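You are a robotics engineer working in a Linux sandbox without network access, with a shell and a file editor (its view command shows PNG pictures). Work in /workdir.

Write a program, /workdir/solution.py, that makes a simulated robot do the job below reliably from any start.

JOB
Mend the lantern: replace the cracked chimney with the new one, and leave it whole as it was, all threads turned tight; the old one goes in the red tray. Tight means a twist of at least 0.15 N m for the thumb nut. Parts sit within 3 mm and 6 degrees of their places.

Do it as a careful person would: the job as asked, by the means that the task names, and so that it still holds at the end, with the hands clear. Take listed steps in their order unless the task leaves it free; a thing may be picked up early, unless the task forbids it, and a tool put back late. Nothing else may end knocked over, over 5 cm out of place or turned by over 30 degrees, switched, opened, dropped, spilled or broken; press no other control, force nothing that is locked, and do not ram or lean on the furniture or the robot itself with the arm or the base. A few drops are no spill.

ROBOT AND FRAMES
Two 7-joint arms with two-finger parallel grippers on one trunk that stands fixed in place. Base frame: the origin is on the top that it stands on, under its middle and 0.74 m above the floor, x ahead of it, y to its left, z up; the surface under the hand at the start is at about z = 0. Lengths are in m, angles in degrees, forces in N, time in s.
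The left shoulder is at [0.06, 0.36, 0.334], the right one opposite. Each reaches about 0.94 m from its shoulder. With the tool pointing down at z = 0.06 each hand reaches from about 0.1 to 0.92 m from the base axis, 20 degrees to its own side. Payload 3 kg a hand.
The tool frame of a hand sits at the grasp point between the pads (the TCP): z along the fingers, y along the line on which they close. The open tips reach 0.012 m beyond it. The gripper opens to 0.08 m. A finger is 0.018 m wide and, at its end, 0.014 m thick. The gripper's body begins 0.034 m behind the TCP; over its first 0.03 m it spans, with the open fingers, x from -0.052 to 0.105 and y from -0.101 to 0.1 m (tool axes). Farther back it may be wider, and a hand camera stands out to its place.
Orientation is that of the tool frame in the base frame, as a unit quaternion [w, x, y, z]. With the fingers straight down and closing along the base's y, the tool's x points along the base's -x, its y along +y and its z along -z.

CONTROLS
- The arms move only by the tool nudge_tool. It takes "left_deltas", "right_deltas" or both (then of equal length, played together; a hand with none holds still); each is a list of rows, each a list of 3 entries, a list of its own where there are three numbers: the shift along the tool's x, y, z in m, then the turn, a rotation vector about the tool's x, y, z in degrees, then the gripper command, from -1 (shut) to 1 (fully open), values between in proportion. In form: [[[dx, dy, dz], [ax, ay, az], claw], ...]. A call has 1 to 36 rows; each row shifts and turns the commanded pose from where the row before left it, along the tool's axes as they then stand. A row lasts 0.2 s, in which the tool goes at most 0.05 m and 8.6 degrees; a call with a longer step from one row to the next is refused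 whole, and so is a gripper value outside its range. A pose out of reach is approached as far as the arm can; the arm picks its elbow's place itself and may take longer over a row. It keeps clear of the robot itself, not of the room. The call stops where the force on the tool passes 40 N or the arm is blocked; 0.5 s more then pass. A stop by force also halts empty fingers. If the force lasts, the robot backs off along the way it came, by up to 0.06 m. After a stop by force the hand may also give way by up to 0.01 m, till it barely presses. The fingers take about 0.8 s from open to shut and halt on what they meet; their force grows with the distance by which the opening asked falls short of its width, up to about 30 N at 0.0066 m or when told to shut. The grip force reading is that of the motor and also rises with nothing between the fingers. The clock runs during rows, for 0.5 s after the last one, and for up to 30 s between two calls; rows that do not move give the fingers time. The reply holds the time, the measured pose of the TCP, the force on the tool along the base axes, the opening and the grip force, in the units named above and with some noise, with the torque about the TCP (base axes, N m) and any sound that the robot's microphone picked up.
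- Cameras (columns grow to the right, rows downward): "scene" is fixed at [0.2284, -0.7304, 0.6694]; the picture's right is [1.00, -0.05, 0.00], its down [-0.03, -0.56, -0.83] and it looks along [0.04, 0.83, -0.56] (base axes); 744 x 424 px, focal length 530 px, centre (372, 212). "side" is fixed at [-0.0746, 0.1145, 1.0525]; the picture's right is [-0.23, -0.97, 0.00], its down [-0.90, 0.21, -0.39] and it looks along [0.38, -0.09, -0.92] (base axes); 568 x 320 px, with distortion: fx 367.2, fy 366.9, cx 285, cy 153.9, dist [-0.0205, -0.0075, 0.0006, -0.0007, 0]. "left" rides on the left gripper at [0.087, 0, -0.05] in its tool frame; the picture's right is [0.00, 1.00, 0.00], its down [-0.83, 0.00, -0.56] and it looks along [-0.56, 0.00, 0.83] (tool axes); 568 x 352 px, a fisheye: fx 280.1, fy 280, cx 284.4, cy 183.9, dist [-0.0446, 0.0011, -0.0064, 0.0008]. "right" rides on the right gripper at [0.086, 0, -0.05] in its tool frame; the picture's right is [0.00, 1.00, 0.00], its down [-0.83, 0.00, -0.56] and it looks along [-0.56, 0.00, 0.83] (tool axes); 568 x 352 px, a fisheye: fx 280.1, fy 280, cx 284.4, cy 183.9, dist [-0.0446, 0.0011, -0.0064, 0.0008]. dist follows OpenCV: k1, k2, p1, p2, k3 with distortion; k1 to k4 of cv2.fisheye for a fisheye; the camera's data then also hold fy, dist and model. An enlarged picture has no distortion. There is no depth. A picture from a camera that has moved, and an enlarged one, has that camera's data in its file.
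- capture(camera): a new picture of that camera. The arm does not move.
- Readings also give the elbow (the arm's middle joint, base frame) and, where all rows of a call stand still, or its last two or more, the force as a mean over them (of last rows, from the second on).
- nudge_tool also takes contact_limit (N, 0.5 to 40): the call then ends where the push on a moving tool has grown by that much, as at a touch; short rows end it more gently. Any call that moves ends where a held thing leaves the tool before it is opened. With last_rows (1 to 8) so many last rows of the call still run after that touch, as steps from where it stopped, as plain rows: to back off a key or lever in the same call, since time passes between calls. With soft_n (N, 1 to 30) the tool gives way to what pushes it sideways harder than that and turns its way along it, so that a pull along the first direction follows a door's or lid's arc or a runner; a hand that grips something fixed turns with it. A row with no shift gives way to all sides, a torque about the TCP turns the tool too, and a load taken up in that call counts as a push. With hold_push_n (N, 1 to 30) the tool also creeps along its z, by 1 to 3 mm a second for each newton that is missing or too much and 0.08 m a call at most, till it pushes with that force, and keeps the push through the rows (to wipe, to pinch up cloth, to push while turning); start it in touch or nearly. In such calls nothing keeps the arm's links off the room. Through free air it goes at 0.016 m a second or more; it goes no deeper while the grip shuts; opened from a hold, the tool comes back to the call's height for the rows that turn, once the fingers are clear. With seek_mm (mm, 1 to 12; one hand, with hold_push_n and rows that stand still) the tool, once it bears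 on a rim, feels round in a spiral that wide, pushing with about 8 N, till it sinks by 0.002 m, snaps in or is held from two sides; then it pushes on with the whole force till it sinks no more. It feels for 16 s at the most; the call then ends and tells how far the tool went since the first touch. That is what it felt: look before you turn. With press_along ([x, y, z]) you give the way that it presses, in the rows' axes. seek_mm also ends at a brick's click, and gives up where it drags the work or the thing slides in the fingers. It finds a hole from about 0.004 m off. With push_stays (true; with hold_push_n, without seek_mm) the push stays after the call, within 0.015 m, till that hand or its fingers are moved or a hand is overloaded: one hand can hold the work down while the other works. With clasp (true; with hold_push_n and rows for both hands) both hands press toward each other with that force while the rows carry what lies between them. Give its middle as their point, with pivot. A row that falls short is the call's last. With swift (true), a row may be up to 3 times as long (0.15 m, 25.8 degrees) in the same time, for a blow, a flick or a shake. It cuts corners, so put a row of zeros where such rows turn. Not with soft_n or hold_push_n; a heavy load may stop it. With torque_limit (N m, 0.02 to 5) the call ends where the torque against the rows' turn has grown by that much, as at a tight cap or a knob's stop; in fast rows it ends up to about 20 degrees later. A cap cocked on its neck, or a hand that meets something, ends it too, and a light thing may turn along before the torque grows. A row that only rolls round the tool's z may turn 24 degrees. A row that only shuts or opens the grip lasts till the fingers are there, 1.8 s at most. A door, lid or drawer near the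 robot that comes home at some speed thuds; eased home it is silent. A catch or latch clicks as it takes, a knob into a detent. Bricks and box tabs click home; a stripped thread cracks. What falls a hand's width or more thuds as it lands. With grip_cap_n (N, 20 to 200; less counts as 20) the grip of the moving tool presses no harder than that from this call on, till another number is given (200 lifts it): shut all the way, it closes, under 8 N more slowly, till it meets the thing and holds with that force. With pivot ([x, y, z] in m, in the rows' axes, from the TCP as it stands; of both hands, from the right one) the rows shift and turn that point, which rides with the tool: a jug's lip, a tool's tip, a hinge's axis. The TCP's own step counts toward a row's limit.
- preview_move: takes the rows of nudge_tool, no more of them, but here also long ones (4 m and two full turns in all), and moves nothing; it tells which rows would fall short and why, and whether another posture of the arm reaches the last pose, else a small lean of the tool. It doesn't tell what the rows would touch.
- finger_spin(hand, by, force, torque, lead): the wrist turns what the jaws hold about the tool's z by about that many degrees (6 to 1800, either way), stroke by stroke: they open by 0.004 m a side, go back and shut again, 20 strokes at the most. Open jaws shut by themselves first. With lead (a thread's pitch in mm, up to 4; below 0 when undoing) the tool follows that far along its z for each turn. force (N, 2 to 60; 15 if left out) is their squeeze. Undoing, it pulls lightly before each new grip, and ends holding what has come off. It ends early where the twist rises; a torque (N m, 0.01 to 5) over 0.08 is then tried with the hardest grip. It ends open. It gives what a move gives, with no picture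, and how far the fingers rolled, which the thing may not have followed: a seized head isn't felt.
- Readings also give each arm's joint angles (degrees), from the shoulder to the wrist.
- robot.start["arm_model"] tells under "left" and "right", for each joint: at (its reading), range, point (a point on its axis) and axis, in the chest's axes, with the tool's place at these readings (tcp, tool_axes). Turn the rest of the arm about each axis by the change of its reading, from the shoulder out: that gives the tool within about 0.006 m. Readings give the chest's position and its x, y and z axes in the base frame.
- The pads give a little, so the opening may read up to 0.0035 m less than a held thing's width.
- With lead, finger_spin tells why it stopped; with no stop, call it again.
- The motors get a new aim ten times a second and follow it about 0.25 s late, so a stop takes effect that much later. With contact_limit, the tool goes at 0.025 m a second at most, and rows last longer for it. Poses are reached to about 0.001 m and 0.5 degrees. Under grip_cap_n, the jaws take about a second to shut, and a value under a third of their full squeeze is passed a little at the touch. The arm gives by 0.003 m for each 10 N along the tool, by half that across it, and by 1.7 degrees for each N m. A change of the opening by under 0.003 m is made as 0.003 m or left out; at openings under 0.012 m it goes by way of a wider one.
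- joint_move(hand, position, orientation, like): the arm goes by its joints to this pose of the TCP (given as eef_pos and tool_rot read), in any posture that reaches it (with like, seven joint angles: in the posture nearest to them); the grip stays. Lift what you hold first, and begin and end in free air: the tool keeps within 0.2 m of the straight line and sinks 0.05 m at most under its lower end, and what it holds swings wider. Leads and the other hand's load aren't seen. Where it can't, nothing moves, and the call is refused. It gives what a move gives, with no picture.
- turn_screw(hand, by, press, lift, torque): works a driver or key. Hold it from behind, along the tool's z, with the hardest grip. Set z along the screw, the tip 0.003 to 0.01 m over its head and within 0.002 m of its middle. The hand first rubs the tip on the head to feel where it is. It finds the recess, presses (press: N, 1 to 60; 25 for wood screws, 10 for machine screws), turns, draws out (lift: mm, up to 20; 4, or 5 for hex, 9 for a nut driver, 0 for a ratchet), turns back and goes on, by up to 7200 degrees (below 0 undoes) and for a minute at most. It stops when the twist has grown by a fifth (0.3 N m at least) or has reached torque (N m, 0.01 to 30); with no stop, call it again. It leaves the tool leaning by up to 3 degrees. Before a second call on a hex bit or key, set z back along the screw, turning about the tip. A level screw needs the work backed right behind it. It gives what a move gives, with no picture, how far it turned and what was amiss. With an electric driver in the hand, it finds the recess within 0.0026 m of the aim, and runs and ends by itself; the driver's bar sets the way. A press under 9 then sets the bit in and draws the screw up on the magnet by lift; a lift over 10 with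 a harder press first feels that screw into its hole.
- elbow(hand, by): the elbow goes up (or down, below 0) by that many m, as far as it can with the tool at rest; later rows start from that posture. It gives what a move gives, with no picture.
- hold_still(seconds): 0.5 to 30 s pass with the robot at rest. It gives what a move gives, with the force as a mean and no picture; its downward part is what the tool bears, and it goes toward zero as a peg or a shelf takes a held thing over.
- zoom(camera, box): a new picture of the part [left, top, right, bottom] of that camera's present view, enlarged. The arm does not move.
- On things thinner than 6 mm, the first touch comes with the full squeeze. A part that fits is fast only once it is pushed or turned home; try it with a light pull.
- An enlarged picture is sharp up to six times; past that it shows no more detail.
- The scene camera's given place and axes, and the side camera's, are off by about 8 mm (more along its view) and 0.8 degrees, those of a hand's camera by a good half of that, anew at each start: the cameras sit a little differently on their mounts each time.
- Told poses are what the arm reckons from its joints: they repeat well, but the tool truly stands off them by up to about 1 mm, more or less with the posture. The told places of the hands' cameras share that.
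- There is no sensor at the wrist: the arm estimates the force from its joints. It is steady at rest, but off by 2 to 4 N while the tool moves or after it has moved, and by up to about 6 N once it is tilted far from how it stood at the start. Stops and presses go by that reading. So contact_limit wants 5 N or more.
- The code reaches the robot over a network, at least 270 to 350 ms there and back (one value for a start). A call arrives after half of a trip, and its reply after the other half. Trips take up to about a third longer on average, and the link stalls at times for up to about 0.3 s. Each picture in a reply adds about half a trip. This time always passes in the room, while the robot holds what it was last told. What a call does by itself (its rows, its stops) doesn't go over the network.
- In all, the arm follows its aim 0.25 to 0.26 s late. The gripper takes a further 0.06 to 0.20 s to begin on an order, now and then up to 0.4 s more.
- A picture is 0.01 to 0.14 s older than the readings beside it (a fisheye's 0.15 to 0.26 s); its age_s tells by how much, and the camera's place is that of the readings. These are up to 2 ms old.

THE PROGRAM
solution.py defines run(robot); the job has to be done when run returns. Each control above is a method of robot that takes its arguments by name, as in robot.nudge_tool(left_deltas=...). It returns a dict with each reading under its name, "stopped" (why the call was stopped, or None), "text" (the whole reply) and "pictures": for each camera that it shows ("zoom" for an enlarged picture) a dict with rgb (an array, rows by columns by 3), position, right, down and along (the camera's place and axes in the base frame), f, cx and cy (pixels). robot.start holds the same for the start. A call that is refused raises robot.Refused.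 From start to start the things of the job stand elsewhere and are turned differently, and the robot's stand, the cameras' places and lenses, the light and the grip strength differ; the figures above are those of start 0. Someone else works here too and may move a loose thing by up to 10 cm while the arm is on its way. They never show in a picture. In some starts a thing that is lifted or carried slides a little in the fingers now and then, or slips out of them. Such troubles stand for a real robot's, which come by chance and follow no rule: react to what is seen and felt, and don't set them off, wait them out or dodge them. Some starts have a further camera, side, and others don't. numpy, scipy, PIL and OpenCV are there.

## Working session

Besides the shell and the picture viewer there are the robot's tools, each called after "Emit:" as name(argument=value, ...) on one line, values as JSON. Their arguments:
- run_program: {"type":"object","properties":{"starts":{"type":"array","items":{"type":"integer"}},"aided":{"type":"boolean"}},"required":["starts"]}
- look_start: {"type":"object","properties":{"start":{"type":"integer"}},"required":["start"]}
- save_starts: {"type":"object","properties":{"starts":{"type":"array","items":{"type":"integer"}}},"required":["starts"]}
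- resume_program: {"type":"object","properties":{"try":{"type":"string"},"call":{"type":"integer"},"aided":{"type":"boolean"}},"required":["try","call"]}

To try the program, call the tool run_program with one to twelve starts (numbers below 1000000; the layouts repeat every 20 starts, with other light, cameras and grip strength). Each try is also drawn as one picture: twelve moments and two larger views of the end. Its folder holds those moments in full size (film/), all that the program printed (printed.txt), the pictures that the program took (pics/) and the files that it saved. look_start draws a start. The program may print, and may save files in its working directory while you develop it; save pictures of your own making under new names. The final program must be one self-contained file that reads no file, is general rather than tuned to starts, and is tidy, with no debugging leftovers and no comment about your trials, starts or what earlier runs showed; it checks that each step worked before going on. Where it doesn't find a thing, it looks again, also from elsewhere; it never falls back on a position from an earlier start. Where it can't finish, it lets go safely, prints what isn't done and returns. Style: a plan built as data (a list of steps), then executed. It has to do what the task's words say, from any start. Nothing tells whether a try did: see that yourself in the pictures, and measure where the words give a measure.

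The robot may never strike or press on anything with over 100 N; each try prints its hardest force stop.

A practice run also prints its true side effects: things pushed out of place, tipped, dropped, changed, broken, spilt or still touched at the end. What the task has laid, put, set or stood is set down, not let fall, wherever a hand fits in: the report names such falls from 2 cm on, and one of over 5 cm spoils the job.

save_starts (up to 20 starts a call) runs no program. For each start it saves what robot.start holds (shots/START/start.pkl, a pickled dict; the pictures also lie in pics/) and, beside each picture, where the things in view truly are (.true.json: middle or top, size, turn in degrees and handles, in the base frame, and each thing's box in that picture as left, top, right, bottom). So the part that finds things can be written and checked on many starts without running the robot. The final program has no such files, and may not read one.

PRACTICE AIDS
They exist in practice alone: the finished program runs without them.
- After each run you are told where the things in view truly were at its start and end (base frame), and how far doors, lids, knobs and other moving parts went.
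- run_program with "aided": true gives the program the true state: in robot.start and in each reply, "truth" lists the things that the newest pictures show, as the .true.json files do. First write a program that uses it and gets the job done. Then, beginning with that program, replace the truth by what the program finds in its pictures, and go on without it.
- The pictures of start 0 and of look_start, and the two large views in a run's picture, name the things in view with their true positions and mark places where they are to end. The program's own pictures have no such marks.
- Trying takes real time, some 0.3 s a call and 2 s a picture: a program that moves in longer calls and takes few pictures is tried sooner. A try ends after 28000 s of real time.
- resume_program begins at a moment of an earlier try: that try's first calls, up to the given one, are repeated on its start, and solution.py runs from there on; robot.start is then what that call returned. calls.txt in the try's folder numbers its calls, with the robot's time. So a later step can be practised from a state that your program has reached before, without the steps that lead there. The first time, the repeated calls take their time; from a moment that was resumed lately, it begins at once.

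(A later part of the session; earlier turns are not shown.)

```bash
cd /workdir && cat src/f_arm.py src/c_shapes.py
```

```text
# ---------------------------------------------------------------- the arms

SIDES = {"left": 1, "right": -1}
CLEAR_Z = 0.29   # above everything on the table
TIPS = 0.012     # how far the finger tips reach below the TCP


def claw_for(opening):
    return round(opening / 0.04 - 1, 3)


def pause(claw, count=1):
    return [[[0, 0, 0], [0, 0, 0], claw]] * count


def roll(by, count, claw, lead=0.0):
    """Rows that roll the tool clockwise, seen from above, and lower it by lead on the way."""
    turn = [0, 0, round(by / count, 1)]
    return [[[0, 0, lead], turn, claw]] + [[[0, 0, 0], turn, claw]] * (count - 1)


def row_to(position, axes, target, wanted, claw):
    turn = Rotation.from_matrix(axes.T @ wanted).as_rotvec(degrees=True)
    return [((target - position) @ axes).round(4).tolist(), turn.round(1).tolist(), claw]


def after(position, axes, row, pivot=(0, 0, 0)):
    turned = axes @ Rotation.from_rotvec(row[1], degrees=True).as_matrix()
    return position + axes @ row[0] + (axes - turned) @ pivot, turned


class Arm:
    """One arm with its gripper and camera. Its yaw is counted on without wrapping."""

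    def __init__(self, robot, hand):
        self.robot, self.hand, self.side = robot, hand, SIDES[hand]
        self.shoulder = np.array([0.06, 0.36 * self.side, 0.334])
        self.yaw, self.tilt, self.bank, self.claw = 0.0, 0.0, 0.0, 1.0
        self.read(robot.start)
        self.aim_where_it_is()
        self.first_picture = robot.start["pictures"][hand], self.tcp, self.axes
        self.mount = np.zeros(6)
        self.table = None
        self.misses = []     # the places, yaws and tilts that the hand did not get to
        self.wound = False   # whether the joints may have ended up in a bad posture
        self.load = None     # the thing in the fingers
        self.hold = None     # its place and axes in the tool's frame

    def read(self, reply):
        w, x, y, z = reply[self.hand + "_tool_rot"]
        self.tcp, self.axes = np.array(reply[self.hand + "_eef_pos"]), Rotation.from_quat([x, y, z, w]).as_matrix()
        self.opening, self.force = reply[self.hand + "_finger_gap"], np.array(reply[self.hand + "_ft_force"])

    def axes_at(self, yaw):
        return tool_axes(yaw, self.tilt, self.bank)

    def yaw_of(self, axes):
        return self.yaw + wrapped(bearing(axes[:, 1]) - 90 - self.yaw)

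    def aim_where_it_is(self):
        self.aim, self.aim_axes, self.yaw = self.tcp, self.axes, self.yaw_of(self.axes)

    def easy_yaw(self, place):
        """The yaw at which the wrist is in the middle of its range."""
        return bearing(place[..., :3] - self.shoulder) - 45 * self.side

    def yaw_at(self, place, yaw):
        """The same yaw, within the wrist's range."""
        return self.easy_yaw(place) + wrapped(yaw - self.easy_yaw(place))

    def strain(self, place):
        """0 for a place on the table that is easy to get at, 1 or more for one that the hand will hardly reach."""
        reach, across = apart(place, self.shoulder), -place[1] * self.side
        return ramp(reach, 0.33, 0.27) + ramp(reach, 0.75, 0.85) + ramp(across, 0.15, 0.35) + 0.4 * len(self.missed(place))

    def missed(self, place):
        """The yaws and tilts at which the hand has failed to get to a place."""
        return [(yaw, tilt) for miss, yaw, tilt in self.misses if apart(miss, place) < 0.04]

    def require_at(self, target, yaw, within, why):
        if np.linalg.norm(self.tcp - target) > within:
            self.misses.append((target, yaw, self.tilt))
            raise Trouble(f"the {self.hand} hand does not get to its place: {why}")

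    def within_reach(self, place, z):
        """The point over a place at height z, or as high as the arm gets there."""
        out = apart(place, self.shoulder) - 0.088
        return at(place, min(z, self.shoulder[2] - 0.21 + np.sqrt(max(0.705**2 - out**2, 0.03))))

    def reaches(self, target, yaw, tilt):
        """Whether the hand gets to a point if it rises, crosses to above it, tilts there and goes down."""
        up, over = (self.within_reach(place, self.clear_z(target)) for place in (self.aim, target))
        legs = np.array([[*self.aim, self.yaw, self.tilt], [*up, self.yaw, self.tilt],
                         [*over, yaw, self.tilt], [*over, yaw, tilt], [*target, yaw, tilt]])
        rows, position, axes = [], self.aim, self.aim_axes
        for point in np.vstack([np.linspace(start, end, 4)[1:] for start, end in zip(legs, legs[1:])]):
            rows.append(row_to(position, axes, point[:3], tool_axes(*point[3:]), self.claw))
            position, axes = after(position, axes, rows[-1])
        text = self.robot.preview_move(**{self.hand + "_deltas": rows})["text"]
        return str(len(rows)) not in text.partition("fall short")[2].partition("(")[0]

    # Moving

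    def play(self, rows, **options):
        """Runs the rows; gives the reason if they were stopped."""
        for first in range(0, len(rows), 36):
            batch = rows[first:first + 36]
            reply = self.robot.nudge_tool(**{self.hand + "_deltas": batch}, **options)
            self.read(reply)
            self.claw = batch[-1][2]
            if reply["stopped"]:
                self.aim_where_it_is()
                return reply["stopped"]
            for row in batch:
                self.aim, self.aim_axes = after(self.aim, self.aim_axes, row, options.get("pivot", (0, 0, 0)))
                self.yaw = self.yaw_of(self.aim_axes)
            if "out of reach" in reply["text"]:
                self.wound = True
                self.aim_where_it_is()
        return None

    def do(self, rows, **options):
        stop = self.play(rows, **options)
        require(stop is None, f"the {self.hand} arm was stopped: {stop}")

    def rows_to(self, target, yaw, step):
        lean = Rotation.from_matrix(self.axes_at(self.yaw).T @ self.aim_axes).as_rotvec(degrees=True)
        count = int(max(np.linalg.norm(target - self.aim) / step, (abs(yaw - self.yaw) + np.linalg.norm(lean)) / 8)) + 1
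        rows, position, axes = [], self.aim, self.aim_axes
        for share in np.arange(1, count + 1) / count:
            wanted = (self.axes_at(self.yaw + share * (yaw - self.yaw))
                      @ Rotation.from_rotvec((1 - share) * lean, degrees=True).as_matrix())
            rows.append(row_to(position, axes, self.aim + share * (target - self.aim), wanted, self.claw))
            position, axes = after(position, axes, rows[-1])
        return rows

    def go(self, target, yaw=None, step=None):
        yaw = self.yaw if yaw is None else yaw
        self.do(self.rows_to(target, yaw, step or (0.02 if self.load else 0.04)))
        self.require_at(target, yaw, 0.04, "out of reach")

    def set_tilt(self, tilt, bank=0.0):
        if (tilt, bank) != (self.tilt, self.bank):
            self.tilt, self.bank, self.wound = tilt, bank, True
            self.go(self.aim)

    def unwind(self):
        """Takes the empty hand up and upright; where it can, by its joints back to the posture that it began in."""
        if self.wound and not self.load:
            self.play(self.rows_to(self.within_reach(self.aim, 0.4), self.yaw, 0.04))
            start = {key: list(self.robot.start[f"{self.hand}_{reading}"]) for key, reading in
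                     (("position", "eef_pos"), ("orientation", "tool_rot"), ("like", "joint angles"))}
            try:
                self.read(self.robot.joint_move(hand=self.hand, **start))
            except self.robot.Refused:
                self.set_tilt(0.0)
                return
            self.yaw, self.tilt, self.bank, self.wound = 0.0, 0.0, 0.0, False
            self.aim_where_it_is()

    def turn(self, by):
        """Rolls the hand clockwise, seen from above."""
        self.do(roll(by, int(abs(by) / 23) + 1, self.claw))

    def turn_aside(self):
        """Rolls the hand by a quarter turn, the way that is easier on the wrist."""
        self.turn(np.copysign(90, self.yaw - self.easy_yaw(self.aim)))

    def settle(self, target, yaw=None, within=0.6 * MM):
        """Brings the TCP, or the load's underside, to a point close by, against the friction in the joints."""
        yaw, force = self.yaw if yaw is None else yaw, self.force
        for count in range(7):
            miss, twist = target - self.tip(), yaw - self.yaw_of(self.axes)
            if np.linalg.norm(miss * [1, 1, 0.4]) < within * (1 + 0.1 * count) and abs(twist) < 0.7:
                return
            require(np.linalg.norm(self.force - force) < 9, f"something is in the {self.hand} hand's way")
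            gain = 1.0 if np.linalg.norm(miss) > 2 * MM else 0.6
            self.go(self.aim + gain * miss, yaw if abs(twist) >= 0.7 else self.yaw, step=0.01)
        self.require_at(target + self.tcp - self.tip(), yaw, within + 1.5 * MM, "it does not settle")

    def clear_z(self, place):
        """The height at which the hand passes over everything from here to a place, and its load does."""
        near_tall = self.load and self.table.room_along(self.aim, place) < self.load.kind.radius + 0.04
        return CLEAR_Z + max(self.hang() if near_tall else 0.0, TIPS)

    def rise(self, z=0.0):
        target = self.within_reach(self.aim, max(z, self.clear_z(self.aim)))
        if target[2] > self.aim[2] + MM:
            self.go(target)

    def travel(self, place, yaw, z=0.0):
        """Rises and crosses to a place."""
        if self.tilt:
            self.unwind()
        self.rise(self.clear_z(place))
        target, yaw = self.within_reach(place, max(z, self.clear_z(place))), self.yaw_at(place, yaw)
        if np.linalg.norm(target - self.aim) > 3 * MM or abs(yaw - self.yaw) > 1:
            self.go(target, yaw)

    def go_home(self):
        self.travel(np.array([0.36, 0.5 * self.side, 0.0]), -70 * self.side, 0.45)

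    def approach(self, target):
        """Goes to a point slowly, and ends softly at anything in the way."""
        force = self.force
        stop = self.play(self.rows_to(target, self.yaw, 0.01), contact_limit=9)
        if stop and np.linalg.norm(self.force - force) < 6:
            self.check_load()
            stop = self.play(self.rows_to(target, self.yaw, 0.01), contact_limit=9)
        self.check_load()
        self.require_at(target, self.yaw, 5 * MM, stop or "out of reach")

    def descend(self, z):
        self.approach(at(self.aim, z))

    def touch_down(self, z):
        """Lowers the load till it rests, which should be with its underside at z; gives the height where it did."""
        target = at(self.aim, z + self.hang() - 0.05)
        require(self.play(self.rows_to(target, self.yaw, 2 * MM), contact_limit=5), "nothing bears the load")
        self.check_load()
        return self.tip()[2]

    # Holding

    def open(self, opening):
        self.load = None
        if self.claw != claw_for(opening):
            self.do(pause(claw_for(opening)))

    def shut_on(self, thing):
        self.do(pause(-1), grip_cap_n=thing.kind.grip.squeeze)
        require(self.is_on(thing), f"the fingers did not close on the {thing.name}")
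        self.load = thing
        self.note_load(placed(thing.pose, thing.kind.lying[:3]), axes_of(thing.pose) @ axes_of(thing.kind.lying))

    def is_on(self, thing):
        return abs(self.opening - thing.kind.grip.width) < 1.5 * MM + 0.04 * thing.kind.grip.width

    def check_load(self):
        if self.load:
            require(self.is_on(self.load), f"the {self.load.name} has left the fingers")

    def note_load(self, position, axes):
        self.hold = (position - self.tcp) @ self.axes, self.axes.T @ axes

    def tip(self):
        """The middle of the load's underside, or else the TCP."""
        return self.tcp + self.axes @ self.hold[0] if self.load else self.tcp

    def hang(self):
        return self.tcp[2] - self.tip()[2]

    def load_pose(self):
        return np.r_[self.tip(), Rotation.from_matrix(self.axes @ self.hold[1]).as_euler("ZYX", degrees=True)]

    def tcp_for(self, place, yaw):
        """Where the TCP has to be, at this yaw, for the load's underside to be at a place."""
        return place[:3] - self.axes_at(yaw) @ self.hold[0]

    # Looking

    def look(self):
        return View(self.robot.capture(camera=self.hand)["pictures"][self.hand], self.mount)

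    def camera(self):
        picture, tcp, axes = self.first_picture
        turn = self.axes @ axes.T
        moved = {key: turn @ picture[key] for key in ("right", "down", "along")}
        return Camera({**picture, **moved, "position": self.tcp + turn @ (picture["position"] - tcp)}, self.mount)

    def zoom(self, shape, pose, margin):
        """An enlarged view of where the shape should be, with a margin (m) around it."""
        camera = self.camera()
        pixels = outline_in(camera, shape, pose)[1]
        half = np.ptp(pixels, axis=0).max() / 2 + margin * camera.scale(pose[:3])
        half = int(np.clip(half, 50, camera.size.min() / 2 - 1))
        x, y = np.clip((pixels.min(0) + pixels.max(0)) / 2, half, camera.size - half).astype(int).tolist()
        reply = self.robot.zoom(camera=self.hand, box=[x - half, y - half, x + half, y + half])
        return View(reply["pictures"]["zoom"], self.mount)


# ---------------------------------------------------------------- outlines of the parts
# An outline takes the camera's place in the part's frame and gives edge points with their directions.

PLATE = (0.072, 0.035, 0.004)   # the hood's plate: half length, half width, thickness
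STUD_X = 0.056                  # from the lantern's middle to each stud
NUT_R, NUT_H = 0.012, 0.014
GLASS_R, GLASS_H, RIM_R = 0.0276, 0.123, 0.0015
# Heights in the whole lantern.
GLASS_Z, COLLAR_Z, HOOD_Z, NUT_Z, THREAD_Z, STUD_Z = 0.018, 0.0288, 0.142, 0.146, 0.152, 0.153
# The pose of each part when it lies on its side with its top toward x. The hood then rests on an edge and its ring.
HOOD_LYING = np.array([0.0, 0.0, 0.0334, -90, 0, -115.2])
NUT_LYING = np.array([-NUT_H / 2, 0.0, NUT_R, -90, 0, -90])
GLASS_LYING = np.array([-GLASS_H / 2, 0.0, GLASS_R + RIM_R, -90, 0, -90])


def joined(*curves):
    return np.vstack([c[0] for c in curves]), np.vstack([c[1] for c in curves])


def kept(curve, keep):
    return curve[0][keep], curve[1][keep]


def line(start, end, count):
    start, end = np.array(start, float), np.array(end, float)
    return np.linspace(start, end, count), np.tile((end - start) / np.linalg.norm(end - start), (count, 1))


def circle(radius, z, count, x=0.0):
    a = (np.arange(count) + 0.5) * 2 * np.pi / count
    return (np.column_stack([x + radius * np.cos(a), radius * np.sin(a), np.full(count, z)]),
            np.column_stack([-np.sin(a), np.cos(a), np.zeros(count)]))


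def near_half(curve, eye):
    """The part of a circle on a round body that faces the camera."""
    points = curve[0]
    return kept(curve, ((points - points.mean(0)) * (eye - points))[:, :2].sum(1) > 0)


def rod(curve, radius, eye):
    """The two borders of a round rod that runs along the curve."""
    points, tangents = curve
    across = np.cross(tangents, points - eye)
    across *= radius / (np.linalg.norm(across, axis=1, keepdims=True) + 1e-12)
    return joined((points + across, tangents), (points - across, tangents))


def slab(half_x, half_y, low, high, eye, corner, pitch):
    """A flat box's border: the far edge of each side that faces the camera, and the near edge of the others."""
    sides = []
    for axis, sign in itertools.product((0, 1), (1, -1)):
        out, run = ((half_x, half_y), (half_y, half_x))[axis]
        z = low if (sign * eye[axis] > out) == (eye[2] > 0) else high
        ends = [np.r_[np.roll([sign * out, s * (run - corner)], axis), z] for s in (-1, 1)]
        sides.append(line(*ends, int(2 * run / pitch)))
    return joined(*sides)


def plate_outline(eye):
    return slab(PLATE[0], PLATE[1], 0.0, PLATE[2], eye, 2 * MM, 2 * MM)


def hood_outline(eye):
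    return joined(plate_outline(eye), circle(0.0192, 0.0345, 36), near_half(circle(0.027, PLATE[2], 36), eye))


def hung_outline(eye):
    """A hood in the fingers, which hide its far end."""
    near, whole = np.sign(eye[0]), hood_outline(eye)
    return joined(kept(whole, near * whole[0][:, 0] > -0.04), circle(0.0039, PLATE[2], 36, near * STUD_X))


def stud_outline(eye, x=0.0):
    """A stud's tip and shank, from the nut's seat up."""
    return joined(circle(0.002, STUD_Z - NUT_Z, 24, x), rod(line([x, 0, 1 * MM], [x, 0, 5 * MM], 10), 0.003, eye))


def studs_outline(eye):
    return joined(stud_outline(eye, -STUD_X), stud_outline(eye, STUD_X))


def foot_outline(eye):
    curves = [slab(0.0745, 0.0495, 0.0025, 0.0145, eye, 8 * MM, 4 * MM),
              circle(0.0361, COLLAR_Z, 60), circle(0.0321, COLLAR_Z, 60)]
    for x in (-STUD_X, STUD_X):
        curves += [circle(0.002, STUD_Z, 12, x), rod(line([x, 0, 0.144], [x, 0, 0.151], 7), 0.003, eye),
                   rod(line([x, 0, 0.11], [x, 0, 0.14], 7), 0.0054, eye)]
    return joined(*curves)


def nut_outline(eye, face=0.01051):
    rim = circle(NUT_R, NUT_H - 1.2 * MM, 96)
    if eye[2] < 1.3 * np.hypot(eye[0], eye[1]):
        sides = rod(line(3 * MM * UP, 12 * MM * UP, 12), NUT_R + 0.15 * MM, eye)
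        return joined(circle(face, NUT_H, 96), near_half(rim, eye), sides)
    rim, base = (circle(NUT_R - 0.3 * MM, z, 96) for z in (NUT_H - 1.2 * MM, 0.5 * MM))
    return joined(circle(face, NUT_H, 96), near_half(rim, -eye), near_half(base, eye))


def upturned_outline(eye):
    """A nut with its hole upward."""
    return joined(nut_outline(eye, face=0.0109), circle(0.0032, NUT_H, 96))


def top_rim_outline(eye):
    return rod(circle(GLASS_R, GLASS_H - RIM_R, 72), RIM_R, eye)


def bottom_rim_outline(eye):
    return rod(circle(GLASS_R, RIM_R, 72), RIM_R, eye)


def wheel_outline(eye):
    """A nut from its side: all of the face that shows, and the near half of the other."""
    faces = [(circle(0.0107, z, 96), shows) for z, shows in ((0.0, eye[2] < 0), (NUT_H, eye[2] > NUT_H))]
    return joined(*(face if shows else near_half(face, eye) for face, shows in faces),
                  rod(line(2 * MM * UP, 12 * MM * UP, 16), NUT_R - 0.3 * MM, eye))


def tube_outline(eye):
    """The outer border of a chimney, from its side."""
    ends = [near_half(circle(GLASS_R + 0.5 * MM, z, 96), -eye if shows else eye)
            for z, shows in ((0.8 * MM, eye[2] < 0), (GLASS_H - 0.8 * MM, eye[2] > GLASS_H))]
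    return joined(*ends, rod(line(6 * MM * UP, (GLASS_H - 6 * MM) * UP, 48), GLASS_R + 1.2 * MM, eye))


def laid_over(outline, lying):
    """The outline of a part that lies in the given pose."""
    def turned(eye):
        points, tangents = outline((eye - lying[:3]) @ axes_of(lying))
        return placed(lying, points), tangents @ axes_of(lying).T

    return turned


# cell: the grain of the search for the outline; sure: the least share of it that has to lie on edges.
Shape = namedtuple("Shape", "outline cell sure")
# A flat area of one colour: its height on the part, its signed distance from the border,
# and between which distances there is none of that colour.
Patch = namedtuple("Patch", "colour z distance around")


class Slack(namedtuple("Slack", "reach rise turn lean", defaults=[0.0, 0.0])):
    """How far a pose may be from its guess: sideways and in height (m), in yaw and in lean (degrees)."""

    def spread(self):
        return np.array([self.reach, self.reach, self.rise, self.turn, self.lean, self.lean])


class Grip(NamedTuple):
    """How a part is held."""
    z: float                         # the TCP's height on it
    opening: float                   # of the fingers, before they close
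    width: float                     # and when they have closed
    squeeze: float                   # in N
    shape: Shape = None              # what shows of it in the fingers
    x: float = 0.0                   # how far off its middle the TCP is
    tilts: tuple = (0, -20, 20, 40)  # the hand's tilts that will do, the best first
    righting: float = 0.0            # by how much the hand has to be tilted for it to settle upright


class Kind(NamedTuple):
    """A kind of thing in one posture."""
    shape: Shape
    patches: list
    period: float                         # the turn after which it looks the same; 0 if it is round
    radius: float                         # the room that it takes up
    bulk: list                            # boxes that hold it: half length, half width, height
    slack: Slack = Slack(0.012, 0.012)    # how far its pose may be from what its patches show
    grip: Grip = None
    lying: np.ndarray = np.zeros(6)       # the pose of the upright part in this posture


def box_patch(colour, z, half_x, half_y, gap=2.5 * MM):
    return Patch(colour, z, lambda u, v: np.maximum(abs(u) - half_x, abs(v) - half_y), (gap, gap + 0.0135))


def ring_patch(colour, z, radius, half_width, margin):
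    return Patch(colour, z, lambda u, v: abs(np.hypot(u, v) - radius) - half_width, (2.5 * MM, margin))


HOOD_SHAPE = Shape(hood_outline, 2 * MM, 0.47)
NUT_SHAPE = Shape(nut_outline, 0.7 * MM, 0.55)
STUD_SHAPE = Shape(stud_outline, 0.5 * MM, 0.55)
STUDS_SHAPE = Shape(studs_outline, 0.6 * MM, 0.5)

HOOD = Kind(HOOD_SHAPE, [box_patch("green", PLATE[2], *PLATE[:2])], 180, 0.08, [PLATE, (0.02, 0.02, 0.074)],
            Slack(0.012, 0.012, 8, 6), Grip(0.065, 0.024, 0.0038, 200, Shape(hung_outline, 2 * MM, 0.3)))
LYING_HOOD = Kind(Shape(laid_over(plate_outline, HOOD_LYING), 2 * MM, 0.62), [box_patch("green", 0.033, 0.014, PLATE[0], 0.026)],
                  360, 0.08, [(0.035, PLATE[0], 0.066)], Slack(0.03, 0.006, 10, 4),
                  Grip(0.0165, 0.06, 0.034, 200, x=0.0507, tilts=(35, 45, 25), righting=75), HOOD_LYING)
LANTERN = HOOD._replace(patches=[*HOOD.patches, box_patch("not wood", 0.01 - HOOD_Z, 0.075, 0.05)])
FOOT = Kind(Shape(foot_outline, 2 * MM, 0.25), [box_patch(colour, 0.012, 0.075, 0.05) for colour in ("dark", "not wood")],
            180, 0.08, [(0.075, 0.05, COLLAR_Z), (STUD_X + 0.006, 0.006, STUD_Z)], Slack(0.012, 0.012, 8))
NUT = Kind(NUT_SHAPE, [ring_patch("brass", 0.012, 0.0, NUT_R, 0.012)], 0, NUT_R, [(NUT_R, NUT_R, NUT_H)],
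           grip=Grip(0.015, 0.032, 0.0227, 200, NUT_SHAPE))
LEANING_NUT = NUT._replace(shape=Shape(nut_outline, 1.2 * MM, 0.65), slack=Slack(0.012, 0.012, lean=24))
UPTURNED_NUT = NUT._replace(shape=Shape(upturned_outline, 0.7 * MM, 0.5))
NUT_ON_EDGE = NUT._replace(shape=Shape(laid_over(wheel_outline, NUT_LYING), 1.2 * MM, 0.58), period=180,
                           slack=Slack(0.012, 0.012, 90), grip=NUT.grip._replace(righting=40), lying=NUT_LYING)
CHIMNEY = Kind(Shape(top_rim_outline, 1.2 * MM, 0.3),
               [ring_patch("pale", z, GLASS_R, 0.002, 0.008) for z in (GLASS_H - RIM_R,) * 2 + (RIM_R,)],
               0, 0.03, [(0.028, 0.028, GLASS_H)], grip=Grip(0.109, 0.08, 0.0573, 23, Shape(bottom_rim_outline, 1.2 * MM, 0.3)))
LYING_CHIMNEY = Kind(Shape(laid_over(tube_outline, GLASS_LYING), 1.5 * MM, 0.4), [box_patch("milky", 0.03, GLASS_H / 2 + 0.003, 0.029)],
                     180, 0.065, [(GLASS_H / 2, 0.03, 0.06)], Slack(0.012, 0.012, 8, 12),
                     CHIMNEY.grip._replace(x=GLASS_H / 2 - 0.015, z=0.0336, tilts=(35, 45, 22), righting=90), GLASS_LYING)
TRAY = Kind(None, [box_patch("red", 0.02, 0.085, 0.085)], 90, 0.03, [])
```

```bash
cd /workdir && cat lg.sh && cat dev/harness.py | head -120 && ls runs | tail -14
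```

```text
#!/bin/bash
# lg.sh run from to [width]  (call numbers); of several FIT lines of one picture only the best is shown
awk -v a=$2 -v b=$3 '$1>=a && $1<=b' runs/$1/log.txt | awk '
function flush(){ if(best!="") print best; best=""; bq=-1; pic="" }
$3=="FIT"{ q=substr($7,3)+0; if($6!=pic) flush(); pic=$6; if(q>bq){bq=q;best=$0}; next }
{ flush(); print } END{flush()}' | sed -E 's/\{"(left|right) joints allow[^}]*\}//; s/; the commanded pose is now the measured one//; s/stopped in row/STOP/; s/the force on the tool changed by as much as was asked/touch/; s/\{.contact_limit.: ([0-9]+)\}/cl\1/; s/\{.grip_cap_n.: ([0-9]+)\}/cap\1/; s/, /,/g; s/ +/ /g; s/,0\.0,0\.0\]/]/g; s/nudge //; s/ Tz [-0-9.]+//; s/moved \[[^]]*\] //' | cut -c1-${4:-170}


# ================================================================ dev harness (not in the final file)
import pickle as _pk, time as _time, traceback as _tb, sys as _sys, zlib as _zl, base64 as _b64
np.set_printoptions(precision=2, suppress=True, linewidth=220)
_S = dict(t=0.0, call=0, pic=0, truth={}, fits=[], job=None, step='', states=[])
_KINDS = {n: v for n, v in globals().items() if isinstance(v, Kind)}
for _k, _n in ((LYING_HOOD, 'tumbled'), (LYING_CHIMNEY, 'lying'), (NUT_ON_EDGE, 'on_edge')): _k.shape.outline.__name__ = _n + '_outline'
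def _kname(kind): return [n for n, v in _KINDS.items() if v is kind][0]
def _mm(p): return np.r_[np.array(p[:3]) * 1000, p[3:]].round(1).tolist()
def _log(*a):
    with open('log.txt', 'a') as f: f.write(f"{_S['call']:4d} {_S['t']:6.1f} " + ' '.join(str(x) for x in a) + '\n')
class _Robot:
    def __init__(s, r, start=None): s._r = r; s.start = start or r.start; s.Refused = r.Refused
    def __getattr__(s, name):
        fn = getattr(s._r, name)
        def call(**k):
            try: r = fn(**k)
            except s.Refused as e: _log('REFUSED', name, e); raise
            _S['call'] += 1; _S['t'] = r.get('t', _S['t'])
            for p in (r.get('pictures') or {}).values(): _S['pic'] += 1; p['idx'] = _S['pic']; p['call'] = _S['call']
            if 'truth' in r: _S['truth'] = r.pop('truth') or []; _S['aided'] = True
            if any(w in r.get('text', '') for w in ('thud', 'crack', 'click', 'sound')): _log('SOUND', r['text'][-200:].replace('\n', ' ') if 0 else [l for l in r['text'].split('\n') if any(w in l for w in ('thud', 'click', 'sound', 'crack')) and 'cracked chimney' not in l])
            if name == 'preview_move':
                if 'fall short' in r['text']: _log('PREVIEW', r['text'][:200])
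                return r
            hs = [k['hand']] if 'hand' in k else [h for h in SIDES if h + '_deltas' in k]
            for h in hs:
                a = _S['job'].arms[h]; w, x, y, z = r[h + '_tool_rot']; R = Rotation.from_quat([x, y, z, w]).as_matrix()
                extra = {q: v for q, v in r.items() if not q.startswith(('left_', 'right_', 'chest', 'pict', 'text', 'stopped', 'arm_m')) and q != 't'}
                _log(name[:5], h[0], len(k.get(h + '_deltas', [])), ('d' + str(_mm(a.aim_axes @ k[h + '_deltas'][0][0]))) if len(k.get(h + '_deltas', [])) == 1 else '', {q: v for q, v in k.items() if 'deltas' not in q and q != 'hand'} or '', _mm(r[h + '_eef_pos']), f"y{wrapped(bearing(R[:, 1]) - 90):.1f}" + (f" t{a.tilt:.0f}" if a.tilt else '') + f" j7={r[h + '_joint angles'][6]}",
                     'F', r[h + '_ft_force'], 'Tz', r[h + '_wrist_torque'][2], 'gap', r[h + '_finger_gap'], r[h + '_finger_force'], r['stopped'] or '', extra or '', r['text'][:260].replace('\n', ' ') if name != 'nudge_tool' or 'out of reach' in r['text'] else '')
            return r
        return call
def _true_near(pose, shape):
    names = {'nut': ['thumb nut'], 'upturned': ['thumb nut'], 'on_edge': ['thumb nut'], 'hood': ['lantern hood'], 'hung': ['lantern hood'], 'tumbled': ['lantern hood'], 'foot': ['lantern foot'], 'stud': ['lantern foot'], 'studs': ['lantern foot']}.get(shape, ['new chimney', 'cracked chimney'])
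    c = []
    for t in _S['truth']:
        if t['name'] in names and 'centre' in t:
            p = np.r_[t['centre'][:2], NUT_Z if shape == 'studs' else t['foot_top_z'][0], t['yaw'], t['tilt'], 0]
            c += [np.r_[p[:2] + s * STUD_X * heading(p[3])[:2], NUT_Z, p[3:]] for s in (1, -1)] if shape == 'stud' else [p]
    return min(c, key=lambda p: np.linalg.norm(p[:3] - pose[:3])) if c else None
def _callers():
    f, out = _sys._getframe(2), []
    while f and len(out) < 2:
        if f.f_code.co_name not in ('glance', 'sight', '<lambda>'): out.append(f.f_code.co_name)
        f = f.f_back
    return '<'.join(out)
def _err(pose, t): return '' if t is None else f"err {_mm(pose - t)[:3]} {wrapped(pose[3] - t[3], 180):.0f} tilt {t[4]}"
_measure = measure
def measure(view, shape, guess, slack):
    f = _measure(view, shape, guess, slack); name = shape.outline.__name__[:-8]; t = _true_near(f.pose, name)
    hand = min(SIDES, key=lambda h: np.linalg.norm(_S['job'].arms[h].tcp - view.eye))
    _S['fits'].append(dict(calls=[view.picture['call']], pics=[view.picture['idx']], shape=name, cell=shape.cell, guess=guess.copy(), slack=tuple(slack), pose=f.pose.copy(), q=f.quality, truth=t, step=_S['step'], mount=_S['job'].arms[hand].mount.copy(), hand=hand, by=_callers()))
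    if f.quality > shape.sure - 0.1 or name not in ('upturned', 'on_edge'): _log('   FIT', name, 'pic', view.picture['idx'], f'q={f.quality:.2f}', _mm(f.pose), 'moved', _mm(f.pose - guess)[:4], _err(f.pose, t))
    return f
_agreed = agreed
def agreed(fits, slack):
    pose = _agreed(fits, slack); last = _S['fits'][-1]
    _S['fits'].append({**last, 'pose': pose.copy(), 'by': 'AGREED ' + last['by'], 'pics': [f.match.view.picture['idx'] for f in fits], 'agreed': True})
    _log('   AGREED', _mm(pose), _err(pose, last['truth'])); return pose
_scan = scan
def scan(views, kind, z, middle, reach, *a):
    out = _scan(views, kind, z, middle, reach, *a); name = _kname(kind)
    _S['fits'].append(dict(pics=[v.picture.get('idx') for v in views], shape='scan ' + name, out=[(p.copy(), s) for p, s in out], z=z, middle=np.array(middle), step=_S['step']))
    _log('   SCAN', name, [v.picture.get('idx') for v in views], ' '.join(f'{_mm(p[:4])}:{s:.2f}' for p, s in out[:3])); return out
_free_spots = Table.free_spots
def _spots(s, arm, *a):
    out = list(_free_spots(s, arm, *a)); _log('   SPOT', arm.hand, *(f'{o[0] * 1000:.0f} {_mm(o[1])[:2]} {o[2]:.0f};' for o in out[:2])); return iter(out)
Table.free_spots = _spots
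_way = Bench.way_to_take
def _way_log(s, taker, thing):
    w = _way(s, taker, thing); _log('   WAY', thing.name, _kname(thing.kind), w.arm.hand, 'for', taker.hand, f'merit {w.merit * 1000:.0f} yaw {w.yaw:.0f} tilt {w.tilt}', _mm(w.point)); return w
Bench.way_to_take = _way_log
_init = Trouble.__init__
def _trouble(s, *a): _init(s, *a); _log('TROUBLE', *a)
Trouble.__init__ = _trouble
def _slim(p): return {**p, 'rgb': np.zeros_like(p['rgb'])}
def _state(job, index):
    arms = {h: {**{k: v for k, v in vars(a).items() if k not in ('robot', 'table', 'load', 'first_picture')}, 'load': a.load and a.load.name, 'first_picture': (_slim(a.first_picture[0]), *a.first_picture[1:])} for h, a in job.arms.items()}
    things = [{**vars(t), 'kind': _kname(t.kind), 'kinds': None} for t in job.things]
    start = {**{k: v for k, v in job.robot.start.items() if k not in ('truth', 'pictures')}, 'pictures': {n: _slim(p) for n, p in job.robot.start['pictures'].items()}}
    return _zl.compress(_pk.dumps(dict(index=index, call=_S['call'], arms=arms, things=things, start=start, table=job.table and vars(job.table))))
def _restore(job, st):
    for t, v in zip(job.things, st['things']): vars(t).update({**v, 'kind': _KINDS[v['kind']], 'kinds': t.kinds})
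    job.table = Table.__new__(Table); vars(job.table).update(st['table'])
    for h, a in job.arms.items():
        vars(a).update(st['arms'][h]); a.misses = [m for m in a.misses if len(m) == 3]; a.table = job.table; a.load = next((t for t in job.things if t.name == a.load), None)
_Job, _PLAN = Job, PLAN
def Job(robot):
    _S['job'] = _Job(robot)
    if _S.get('resume'): _restore(_S['job'], _S['resume'])
    return _S['job']
def _save(): _pk.dump(_S['fits'], open('fits.pkl', 'wb')); _pk.dump(_S['states'], open('states.pkl', 'wb'))
_attempt = attempt
def attempt(job, step):
    _S['step'] = step.words; _log('=====', step.words)
    if step in _PLAN: _S['states'].append((_PLAN.index(step), _S['call'], _state(job, _PLAN.index(step))))
    ok = _attempt(job, step); _save()
    return ok
_run = run
def run(robot):
    global PLAN
    start = None
    if '_RESUME' in globals():
        st = _S['resume'] = _pk.loads(_zl.decompress(_b64.b64decode(_RESUME))); start = st['start']; _S['call'] = st['call']
        PLAN = _PLAN[st['index']:globals().get('_UNTIL')]
    if '_TWEAK' in globals(): PLAN = _TWEAK(PLAN)
    try: _run(_Robot(robot, start))
    except Exception: _log(_tb.format_exc()); print(_tb.format_exc()[-700:])
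    _save()
028_start62
028_start63
029_start64
029_start65
029_start66
029_start67
029_start68
029_start69
029_start70
029_start71
029_start72
029_start73
029_start74
029_start75
```

```bash
cd /workdir && for s in 67 69 73; do echo "== $s"; grep -n "put the hood back on:\|seat the new chimney" runs/029_start$s/log.txt | head -5; done
```

```text
== 67
342: 275  553.1 ===== seat the new chimney in the lantern
== 69
334: 264  546.0 ===== seat the new chimney in the lantern
== 73
344: 274  571.2 ===== seat the new chimney in the lantern
```

```bash
cd /workdir && for s in 67 69 73; do echo "== $s"; grep -n "TROUBLE" runs/029_start$s/log.txt | grep -v "not seen there" | cut -c1-140 | head -8; done
```

```text
== 67
381: 308  629.9 TROUBLE the hood is not seen where it should be
384: 310  632.6 TROUBLE the fingers did not close on the hood
== 69
373: 297  617.7 TROUBLE the hood is not seen where it should be
375: 298  619.6 TROUBLE the fingers did not close on the hood
== 73
355: 282  594.9 TROUBLE the left hand does not get to its place: out of reach
```

```bash
cd /workdir && ./lg.sh 029_start67 296 322 200; echo; ./lg.sh 029_start69 286 310 200
```

```text
 296 603.4 l 1 d[0.0] [181.9,48.9,128.9] y-119.7 j7=-80.9 F [-0.4,1.9,1.3] gap 0.0797 0.1 
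 297 605.2 l 5 [181.8,49.1,169.3] y-119.8 j7=-81.1 F [-0.4,0.3,-0.4] gap 0.0797 0.0 
 298 606.9 l 4 [181.4,49.4,301.9] y-119.8 j7=-79.7 F [-0.8,0.5,-0.2] gap 0.0797 0.1 
 299 606.9 FIT top_rim pic 106 q=0.88 [182.8,49.1,19.6,-6.5] 
 300 606.9 FIT foot pic 107 q=0.64 [183.5,49.4,0.9,95.5] 
 300 606.9 ===== put the hood back on
 301 609.7 l 5 [183.3,49.0,301.6] y-84.1 j7=-48.9 F [-1.3,0.8,0.2] gap 0.0797 0.2 
 302 609.7 FIT foot pic 108 q=0.76 [183.7,49.0,0.6,95.3] 
 303 614.4 l 13 [557.9,359.0,303.7] y-45.2 j7=-49.2 F [0.1,0.4,0.9] gap 0.0797 0.1 
 304 614.4 FIT hood pic 109 q=0.98 [560.1,359.2,-0.1,134.6,0.2,-0.0] 
 305 614.4 WAY hood HOOD left for left merit 40 yaw -45 tilt 0 [559.9,359.4,65.0]
 306 619.6 l 1 d[0.0] [558.4,360.2,303.4] y-45.2 j7=-49.2 F [-1.4,-0.7,1.0] gap 0.0229 0.2 
 307 629.9 l 24 cl9 [559.1,359.9,65.6] y-45.3 j7=-27.6 F [0.6,-0.7,2.1] gap 0.0229 0.0 
 308 629.9 FIT hung pic 110 q=0.02 [571.3,349.2,-5.1,134.3] 
 308 629.9 TROUBLE the hood is not seen where it should be
 309 631.4 l 1 d[0.5,-0.4,-0.4] [560.2,359.4,65.9] y-45.2 j7=-27.6 F [-0.3,-0.2,1.4] gap 0.0229 0.0 
 310 632.6 l 1 d[0.0] cap200 [560.1,359.4,65.7] y-45.2 j7=-27.6 F [-0.3,0.0,1.3] gap 0.0 30.4 
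 310 632.6 TROUBLE the fingers did not close on the hood
 311 633.8 l 1 d[0.0] [560.1,359.4,65.7] y-45.3 j7=-27.6 F [-0.2,0.1,1.1] gap 0.0121 0.2 
 312 636.0 l 6 [558.9,359.4,303.6] y-45.3 j7=-49.3 F [-1.5,-0.7,1.5] gap 0.0121 0.1 
 313 639.5 l 13 [182.9,49.1,301.6] y-84.6 j7=-50.1 F [0.2,0.6,0.2] gap 0.0121 0.0 
 314 639.5 FIT foot pic 111 q=0.72 [183.7,49.0,0.7,95.4] 
 315 644.2 l 13 [558.7,359.6,302.8] y-45.4 j7=-49.6 F [-0.5,0.4,0.5] gap 0.0121 0.1 
 316 644.2 FIT hood pic 112 q=-0.00 [543.6,343.1,-0.0,134.5,0.3,-0.1] 
 316 644.2 TROUBLE the hood is not seen there
 317 646.8 l 2 [558.8,360.3,371.3] y-44.8 j7=-50.3 F [-1.1,0.1,-0.3] gap 0.0121 0.1 
 318 646.8 SCAN LYING_HOOD [113] [597.4,369.4,0.0,40.0]:0.88 [579.9,416.9,0.0,20.0]:0.48 [627.4,329.4,0.0,40.0]:0.47
 318 646.8 SCAN LYING_HOOD [113] [562.4,389.4,142.0,50.0]:0.55 [602.4,359.4,142.0,50.0]:0.43 [534.9,431.9,142.0,30.0]:0.39
 318 646.8 SCAN HOOD [113] [612.4,371.9,0.0,130.0]:0.88 [577.4,409.4,0.0,130.0]:0.46 [647.4,334.4,0.0,130.0]:0.43
 318 646.8 SCAN HOOD [113] [562.4,401.9,142.0,120.0]:0.40 [584.9,356.9,142.0,130.0]:0.36 [612.4,399.4,142.0,10.0]:0.22
 319 646.8 FIT hood pic 114 q=0.96 [613.8,371.5,-1.1,134.5,0.3,-0.0] 
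 320 650.3 l 3 [612.3,373.4,302.8] y-45.3 j7=-45.4 F [-0.5,0.4,0.6] gap 0.0121 0.1 
 321 650.3 FIT hood pic 115 q=0.98 [612.8,371.9,0.1,134.5,0.2,-0.1] 
 322 650.3 WAY hood HOOD left for left merit 40 yaw -46 tilt 0 [612.6,372.1,65.1]

 286 593.2 r 5 [272.4,18.3,168.8] y133.3 j7=-76.4 F [2.1,0.1,-0.7] gap 0.0798 0.0 
 287 594.9 r 4 [272.9,18.1,302.0] y133.3 j7=-85.7 F [0.5,0.8,1.2] gap 0.0798 0.1 
 288 594.9 FIT top_rim pic 104 q=0.73 [272.0,18.3,19.2,63.1] 
 289 594.9 FIT foot pic 105 q=0.68 [273.3,17.6,0.8,98.7] 
 289 594.9 ===== put the hood back on
 290 597.7 r 5 [274.4,18.5,301.5] y98.6 j7=-54.1 F [0.9,0.3,0.3] gap 0.0798 0.0 
 291 597.7 FIT foot pic 106 q=0.36 [273.1,17.8,1.0,98.9] 
 292 602.5 r 13 [494.6,-407.7,301.7] y38.7 j7=-49.0 F [0.3,-0.8,1.3] gap 0.0798 0.2 
 293 602.5 FIT hood pic 107 q=0.95 [492.3,-409.7,-0.1,38.3,-0.1,0.1] 
 294 602.5 WAY hood HOOD right for right merit 40 yaw 38 tilt 0 [492.3,-409.9,65.0]
 295 607.4 r 1 d[0.0] [494.5,-409.0,301.5] y38.7 j7=-49.2 F [0.9,0.1,0.8] gap 0.0238 0.0 
 296 617.7 r 24 cl9 [493.0,-409.3,64.3] y38.7 j7=-35.7 F [-0.7,0.0,0.7] gap 0.0238 0.0 
 297 617.7 FIT hung pic 108 q=0.01 [497.2,-419.5,0.5,37.0] 
 297 617.7 TROUBLE the hood is not seen where it should be
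 298 619.6 r 1 d[0.0] cap200 [492.9,-409.2,64.6] y38.7 j7=-35.7 F [-1.0,0.0,0.7] gap 0.0 31.5 
 298 619.6 TROUBLE the fingers did not close on the hood
 299 620.8 r 1 d[0.0] [492.9,-409.2,64.5] y38.7 j7=-35.7 F [-1.0,-0.1,0.7] gap 0.012 0.1 
 300 622.8 r 6 [493.6,-408.5,302.2] y38.6 j7=-49.8 F [1.7,0.1,1.4] gap 0.012 0.0 
 301 626.3 r 13 [273.7,18.6,301.3] y98.8 j7=-54.8 F [0.9,0.0,2.0] gap 0.012 0.1 
 302 626.3 FIT foot pic 109 q=0.41 [273.1,18.0,1.0,99.2] 
 303 631.1 r 13 [494.1,-407.9,301.3] y38.2 j7=-49.1 F [0.4,-0.5,-0.7] gap 0.012 0.0 
 304 631.1 FIT hood pic 110 q=0.00 [502.0,-415.5,0.0,37.0,-0.0,-0.0] 
 304 631.1 TROUBLE the hood is not seen there
 305 633.7 r 2 [494.9,-409.0,368.8] y38.7 j7=-50.6 F [0.3,-0.8,1.6] gap 0.012 0.0 
 306 633.7 SCAN LYING_HOOD [111] [459.8,-374.9,0.0,120.0]:0.89 [334.8,-289.9,0.0,110.0]:0.69 [377.3,-199.9,0.0,20.0]:0.69
 306 633.7 SCAN LYING_HOOD [111] [349.8,-302.4,142.0,60.0]:0.73 [352.3,-352.4,142.0,110.0]:0.61 [432.3,-409.9,142.0,120.0]:0.57
 306 633.7 SCAN HOOD [111] [457.3,-362.4,0.0,40.0]:0.92 [349.8,-257.4,0.0,20.0]:0.51 [252.3,-249.9,0.0,110.0]:0.50
 306 633.7 SCAN HOOD [111] [314.8,-299.9,142.0,110.0]:0.65 [372.3,-279.9,142.0,110.0]:0.65 [329.8,-249.9,142.0,10.0]:0.53
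 307 633.7 FIT hood pic 112 q=0.94 [457.2,-361.6,-0.6,37.0,-0.4,-0.1] 
 308 636.4 r 3 [458.2,-361.0,300.9] y37.3 j7=-45.4 F [0.4,-0.2,2.2] gap 0.012 0.1 
 309 636.4 FIT hood pic 113 q=0.96 [457.0,-361.9,0.3,36.7,-0.2,0.1] 
 310 636.4 WAY hood HOOD right for right merit 40 yaw 37 tilt 0 [456.9,-362.1,65.3]
```

```bash
cd /workdir && ./lg.sh 029_start73 274 296 260
```

```text
 274 571.2 FIT top_rim pic 96 q=0.85 [732.6,-18.1,5.7,112.2] 
 274 571.2 ===== seat the new chimney in the lantern
 275 576.0 r 16 [356.8,-497.1,451.9] y69.8 j7=-68.3 F [0.1,2.5,0.4] gap 0.08 0.0 
 276 579.1 l 11 [461.3,126.3,304.2] y-24.7 j7=-16.7 F [-1.3,0.1,0.1] gap 0.0239 0.2 
 277 579.1 FIT foot pic 97 q=0.50 [459.3,127.5,0.7,154.3] 
 278 583.1 l 12 [175.2,-10.3,306.2] y-117.9 j7=-74.7 F [-1.1,0.5,0.2] gap 0.0239 0.0 
 279 583.1 FIT top_rim pic 98 q=0.94 [171.5,-6.9,6.1,0.0] 
 280 583.1 WAY new chimney CHIMNEY left for left merit 40 yaw -118 tilt 0 [171.5,-6.9,115.0]
 281 586.5 l 1 d[0.0] [174.7,-10.0,306.2] y-117.7 j7=-74.6 F [-1.2,-1.3,-0.5] gap 0.08 0.1 
 282 594.9 l 19 cl9 [173.6,-10.2,119.3] y-117.7 j7=-74.0 F [-2.6,0.5,-0.1] gap 0.08 0.1 
 282 594.9 TROUBLE the left hand does not get to its place: out of reach
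 283 596.7 l 5 [173.4,-9.2,306.7] y-117.7 j7=-74.5 F [0.4,0.0,-0.2] gap 0.08 0.0 
 284 600.6 l 15 [360.0,499.7,449.8] y-69.6 j7=-90.7 F [-1.1,-2.5,-0.6] gap 0.08 0.1 
 285 605.6 r 17 [461.0,128.2,302.4] y153.8 j7=-106.0 F [-1.8,0.3,0.2] gap 0.08 0.1 
 286 605.6 FIT foot pic 99 q=0.57 [459.4,126.7,0.6,155.0] 
 287 609.5 r 8 [172.3,-2.9,303.0] y117.1 j7=-44.4 F [0.4,-0.1,0.9] gap 0.08 0.1 
 288 609.5 FIT top_rim pic 100 q=0.93 [171.8,-6.7,5.8,0.0] 
 289 609.5 WAY new chimney CHIMNEY right for right merit 24 yaw 117 tilt 0 [171.8,-6.7,114.8]
 290 618.9 r 19 cl9 [172.3,-3.8,115.3] y117.1 j7=-44.8 F [-2.4,-1.0,1.5] gap 0.08 0.0 
 291 618.9 FIT top_rim pic 101 q=0.58 [171.7,-7.1,5.7,0.0] 
 292 620.5 r 1 d[-0.7,-3.3,-0.6] [171.5,-6.6,115.6] y117.1 j7=-44.8 F [-1.0,0.0,1.6] gap 0.08 0.0 
 293 622.6 r 1 d[0.0] cap23 [171.5,-6.6,115.3] y117.1 j7=-44.7 F [-1.2,-0.2,1.8] gap 0.058 20.7 
 294 624.5 r 5 [171.1,-7.1,139.9] y117.1 j7=-44.9 F [-0.4,0.7,-1.5] gap 0.058 20.9 
 295 627.2 r 9 [171.0,-6.5,302.6] y117.1 j7=-44.5 F [-0.7,0.1,-3.1] gap 0.058 20.4 
 296 631.4 r 16 [460.7,128.7,301.7] y119.3 j7=-71.5 F [-3.0,-0.1,-2.2] gap 0.058 20.7 
```

```bash
cd /workdir && ./lg.sh 029_start64 340 385 190 | grep -v "not seen there"
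```

```text
 340 719.5 r 29 cl9 [523.7,-279.9,12.6] y54.9 j7=-42.1 F [-0.2,0.0,-0.1] gap 0.0319 0.0 
 341 719.5 FIT nut pic 118 q=0.98 [520.7,-280.1,0.8,39.4] 
 342 721.1 r 1 d[-3.0,-0.2,3.2] [520.7,-280.4,14.7] y54.9 j7=-42.1 F [-0.6,-0.3,1.6] gap 0.0319 0.1 
 343 722.5 r 1 d[0.0] cap200 [520.9,-280.5,14.8] y54.9 j7=-42.1 F [-0.3,-0.3,1.5] gap 0.0226 37.2 
 344 724.5 r 6 [520.0,-279.9,40.2] y54.9 j7=-42.4 F [-0.2,1.0,-1.8] gap 0.0226 37.6 
 345 728.0 r 13 [519.8,-280.9,298.8] y54.9 j7=-46.5 F [-2.4,0.9,-1.6] gap 0.0226 36.7 
 346 732.8 r 20 [308.1,37.5,299.6] y63.3 j7=-12.2 F [-0.5,-0.8,-0.5] gap 0.0226 36.5 
 347 732.8 FIT hood pic 119 q=0.72 [306.0,37.9,141.8,63.4,-0.1,0.1] 
 348 732.8 FIT nut pic 120 q=0.79 [308.6,37.5,285.4,47.8,0.4,-0.0] 
 349 736.0 r 6 [333.7,86.2,300.1] y18.6 j7=38.2 F [-1.4,-0.2,-0.8] gap 0.0226 37.2 
 350 741.4 r 12 cl9 [333.4,87.2,187.0] y18.3 j7=46.9 F [-2.3,-0.8,1.2] gap 0.0226 36.8 
 351 741.4 FIT stud pic 121 q=0.97 [333.0,88.4,144.9,0.0] 
 352 743.7 r 4 [333.6,87.2,186.3] y107.8 j7=-38.8 F [-0.9,0.5,-1.0] gap 0.0226 36.9 
 353 743.7 FIT stud pic 122 q=0.92 [330.7,89.9,144.8,0.0] 
 353 743.7 AGREED [331.4,87.9,146.6,0.0] 
 354 743.7 FIT nut pic 123 q=0.83 [333.0,87.4,173.1,92.3,0.4,-0.2] 
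 355 745.8 r 1 d[0.9,-0.2,0.0] [334.8,86.3,187.1] y108.3 j7=-39.6 F [-0.6,1.2,-1.2] gap 0.0226 36.6 
 356 747.4 r 2 cl9 [334.7,86.4,168.2] y108.4 j7=-37.1 F [-0.9,-0.7,0.6] gap 0.0226 36.8 
 357 748.5 r 1 d[-2.7,1.3,2.6] [332.3,88.4,171.4] y108.4 j7=-37.1 F [-0.6,0.8,-0.9] gap 0.0226 37.4 
 358 749.6 r 1 d[-0.2,-0.5,-0.3] [332.3,88.1,170.9] y108.4 j7=-37.1 F [-0.8,0.7,-0.8] gap 0.0226 37.1 
 359 750.9 r 29 cl5 [332.5,88.1,169.1] y108.4 j7=-36.8 F [-0.3,0.9,-1.0] gap 0.0226 37.0 STOP 3 (right hand): the force on the tool passed its limit at 40 N (the readings are from after the 
 360 750.9 FIT nut pic 124 q=0.82 [331.1,91.1,154.3,92.9,0.2,-0.3] 
 361 752.5 r 1 d[-0.0,-0.0,6.0] [332.2,88.1,175.3] y108.3 j7=-37.6 F [-1.1,-0.4,-0.5] gap 0.0226 37.5 
 362 752.5 FIT nut pic 125 q=0.81 [331.1,91.1,160.8,92.8,0.2,-0.3] 
 363 754.0 r 1 d[-0.0,-3.2,-0.0] [332.9,84.9,175.0] y108.4 j7=-38.1 F [-1.3,1.3,-1.2] gap 0.0226 36.9 
 364 755.1 r 1 d[-0.0,0.0,-3.0] cl9 [332.1,85.1,172.0] y108.3 j7=-37.6 F [-0.3,0.4,-0.1] gap 0.0226 37.3 
 365 756.8 r 28 cl5 [332.5,84.7,168.0] y108.4 j7=-37.2 F [-0.6,-0.4,-0.7] gap 0.0226 36.3 STOP 4 (right hand): touch; the commanded pose now lies on the row's line,as far along as the tool g
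 366 756.8 FIT nut pic 126 q=0.80 [331.3,87.6,153.3,92.9,0.2,-0.3] 
 367 760.9 r 14 {'pivot': [-0.0031,0.0003,0.0147]} [328.5,87.4,168.0] y18.5 j7=48.0 F [-2.1,-0.1,4.0] gap 0.0226 37.0 
 368 762.6 r 1 d[0.0] [328.6,87.4,168.0] y18.5 j7=48.0 F [-0.7,-0.6,0.1] gap 0.0327 0.0 
 369 763.6 r 1 d[2.8,0.5,-0.4] [330.9,86.9,165.7] y18.5 j7=48.0 F [-1.7,-0.8,1.5] gap 0.0327 0.1 
 370 763.6 FIT nut pic 127 q=0.52 [327.1,84.9,154.4,0.0] 
 370 763.6 TROUBLE the first thumb nut is not seen where it should be
 371 766.4 r 6 [331.4,87.6,400.4] y18.5 j7=36.4 F [-1.3,0.6,0.3] gap 0.0327 0.1 
 372 769.0 joint r 0 {'position': [0.5472,-0.1936,0.3995],'orientation': [0.0,0.0,1.0,0.0],'like': [13.9,-8.1,4.7,117.8,0.7,70.3,18.3]} [547.2,-191.9,399.2] y0.1 j7=18.2 F [-1.7,0.0,1.7] gap
 373 771.6 r 9 [306.6,37.9,301.7] y63.5 j7=-9.9 F [-0.8,0.2,-1.7] gap 0.0327 0.1 
 374 771.6 FIT hood pic 128 q=0.62 [305.7,39.6,142.5,63.9,-0.1,0.1] 
 375 775.1 r 6 [331.3,88.8,302.3] y108.7 j7=-50.9 F [-1.1,-0.6,0.3] gap 0.0327 0.0 
 376 775.1 FIT nut pic 129 q=0.68 [330.2,85.5,159.1,0.0,1.8,12.8] 
 377 780.0 r 12 [331.0,88.8,302.3] y18.8 j7=39.2 F [-2.1,0.0,-0.5] gap 0.0327 0.2 
 378 785.5 r 12 cl9 [331.3,88.9,187.8] y19.0 j7=43.8 F [-2.7,0.7,0.0] gap 0.0327 0.0 
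 379 785.5 FIT nut pic 130 q=0.59 [329.1,85.8,153.3,0.0] 
 380 785.5 FIT nut pic 131 q=0.61 [328.9,85.7,153.4,0.0] 
 381 788.2 r 4 [331.6,89.1,188.2] y109.0 j7=-44.6 F [-1.0,1.3,-0.7] gap 0.0327 0.0 
 382 788.2 FIT nut pic 132 q=0.67 [330.8,83.5,155.6,0.0] 
 382 788.2 AGREED [329.6,86.0,153.0,0.0] 
 383 789.8 r 1 d[-0.7,-3.7,-0.0] [330.4,85.5,188.1] y109.0 j7=-45.0 F [-0.1,0.5,1.8] gap 0.0327 0.1 
 384 791.4 r 2 cl9 [330.7,85.4,168.8] y109.0 j7=-43.3 F [-1.7,0.9,0.6] gap 0.0327 0.1 
 385 792.5 r 1 d[-0.7,0.4,-0.5] [329.7,85.2,167.9] y109.0 j7=-43.1 F [0.0,1.6,0.7] gap 0.0327 0.0 
```

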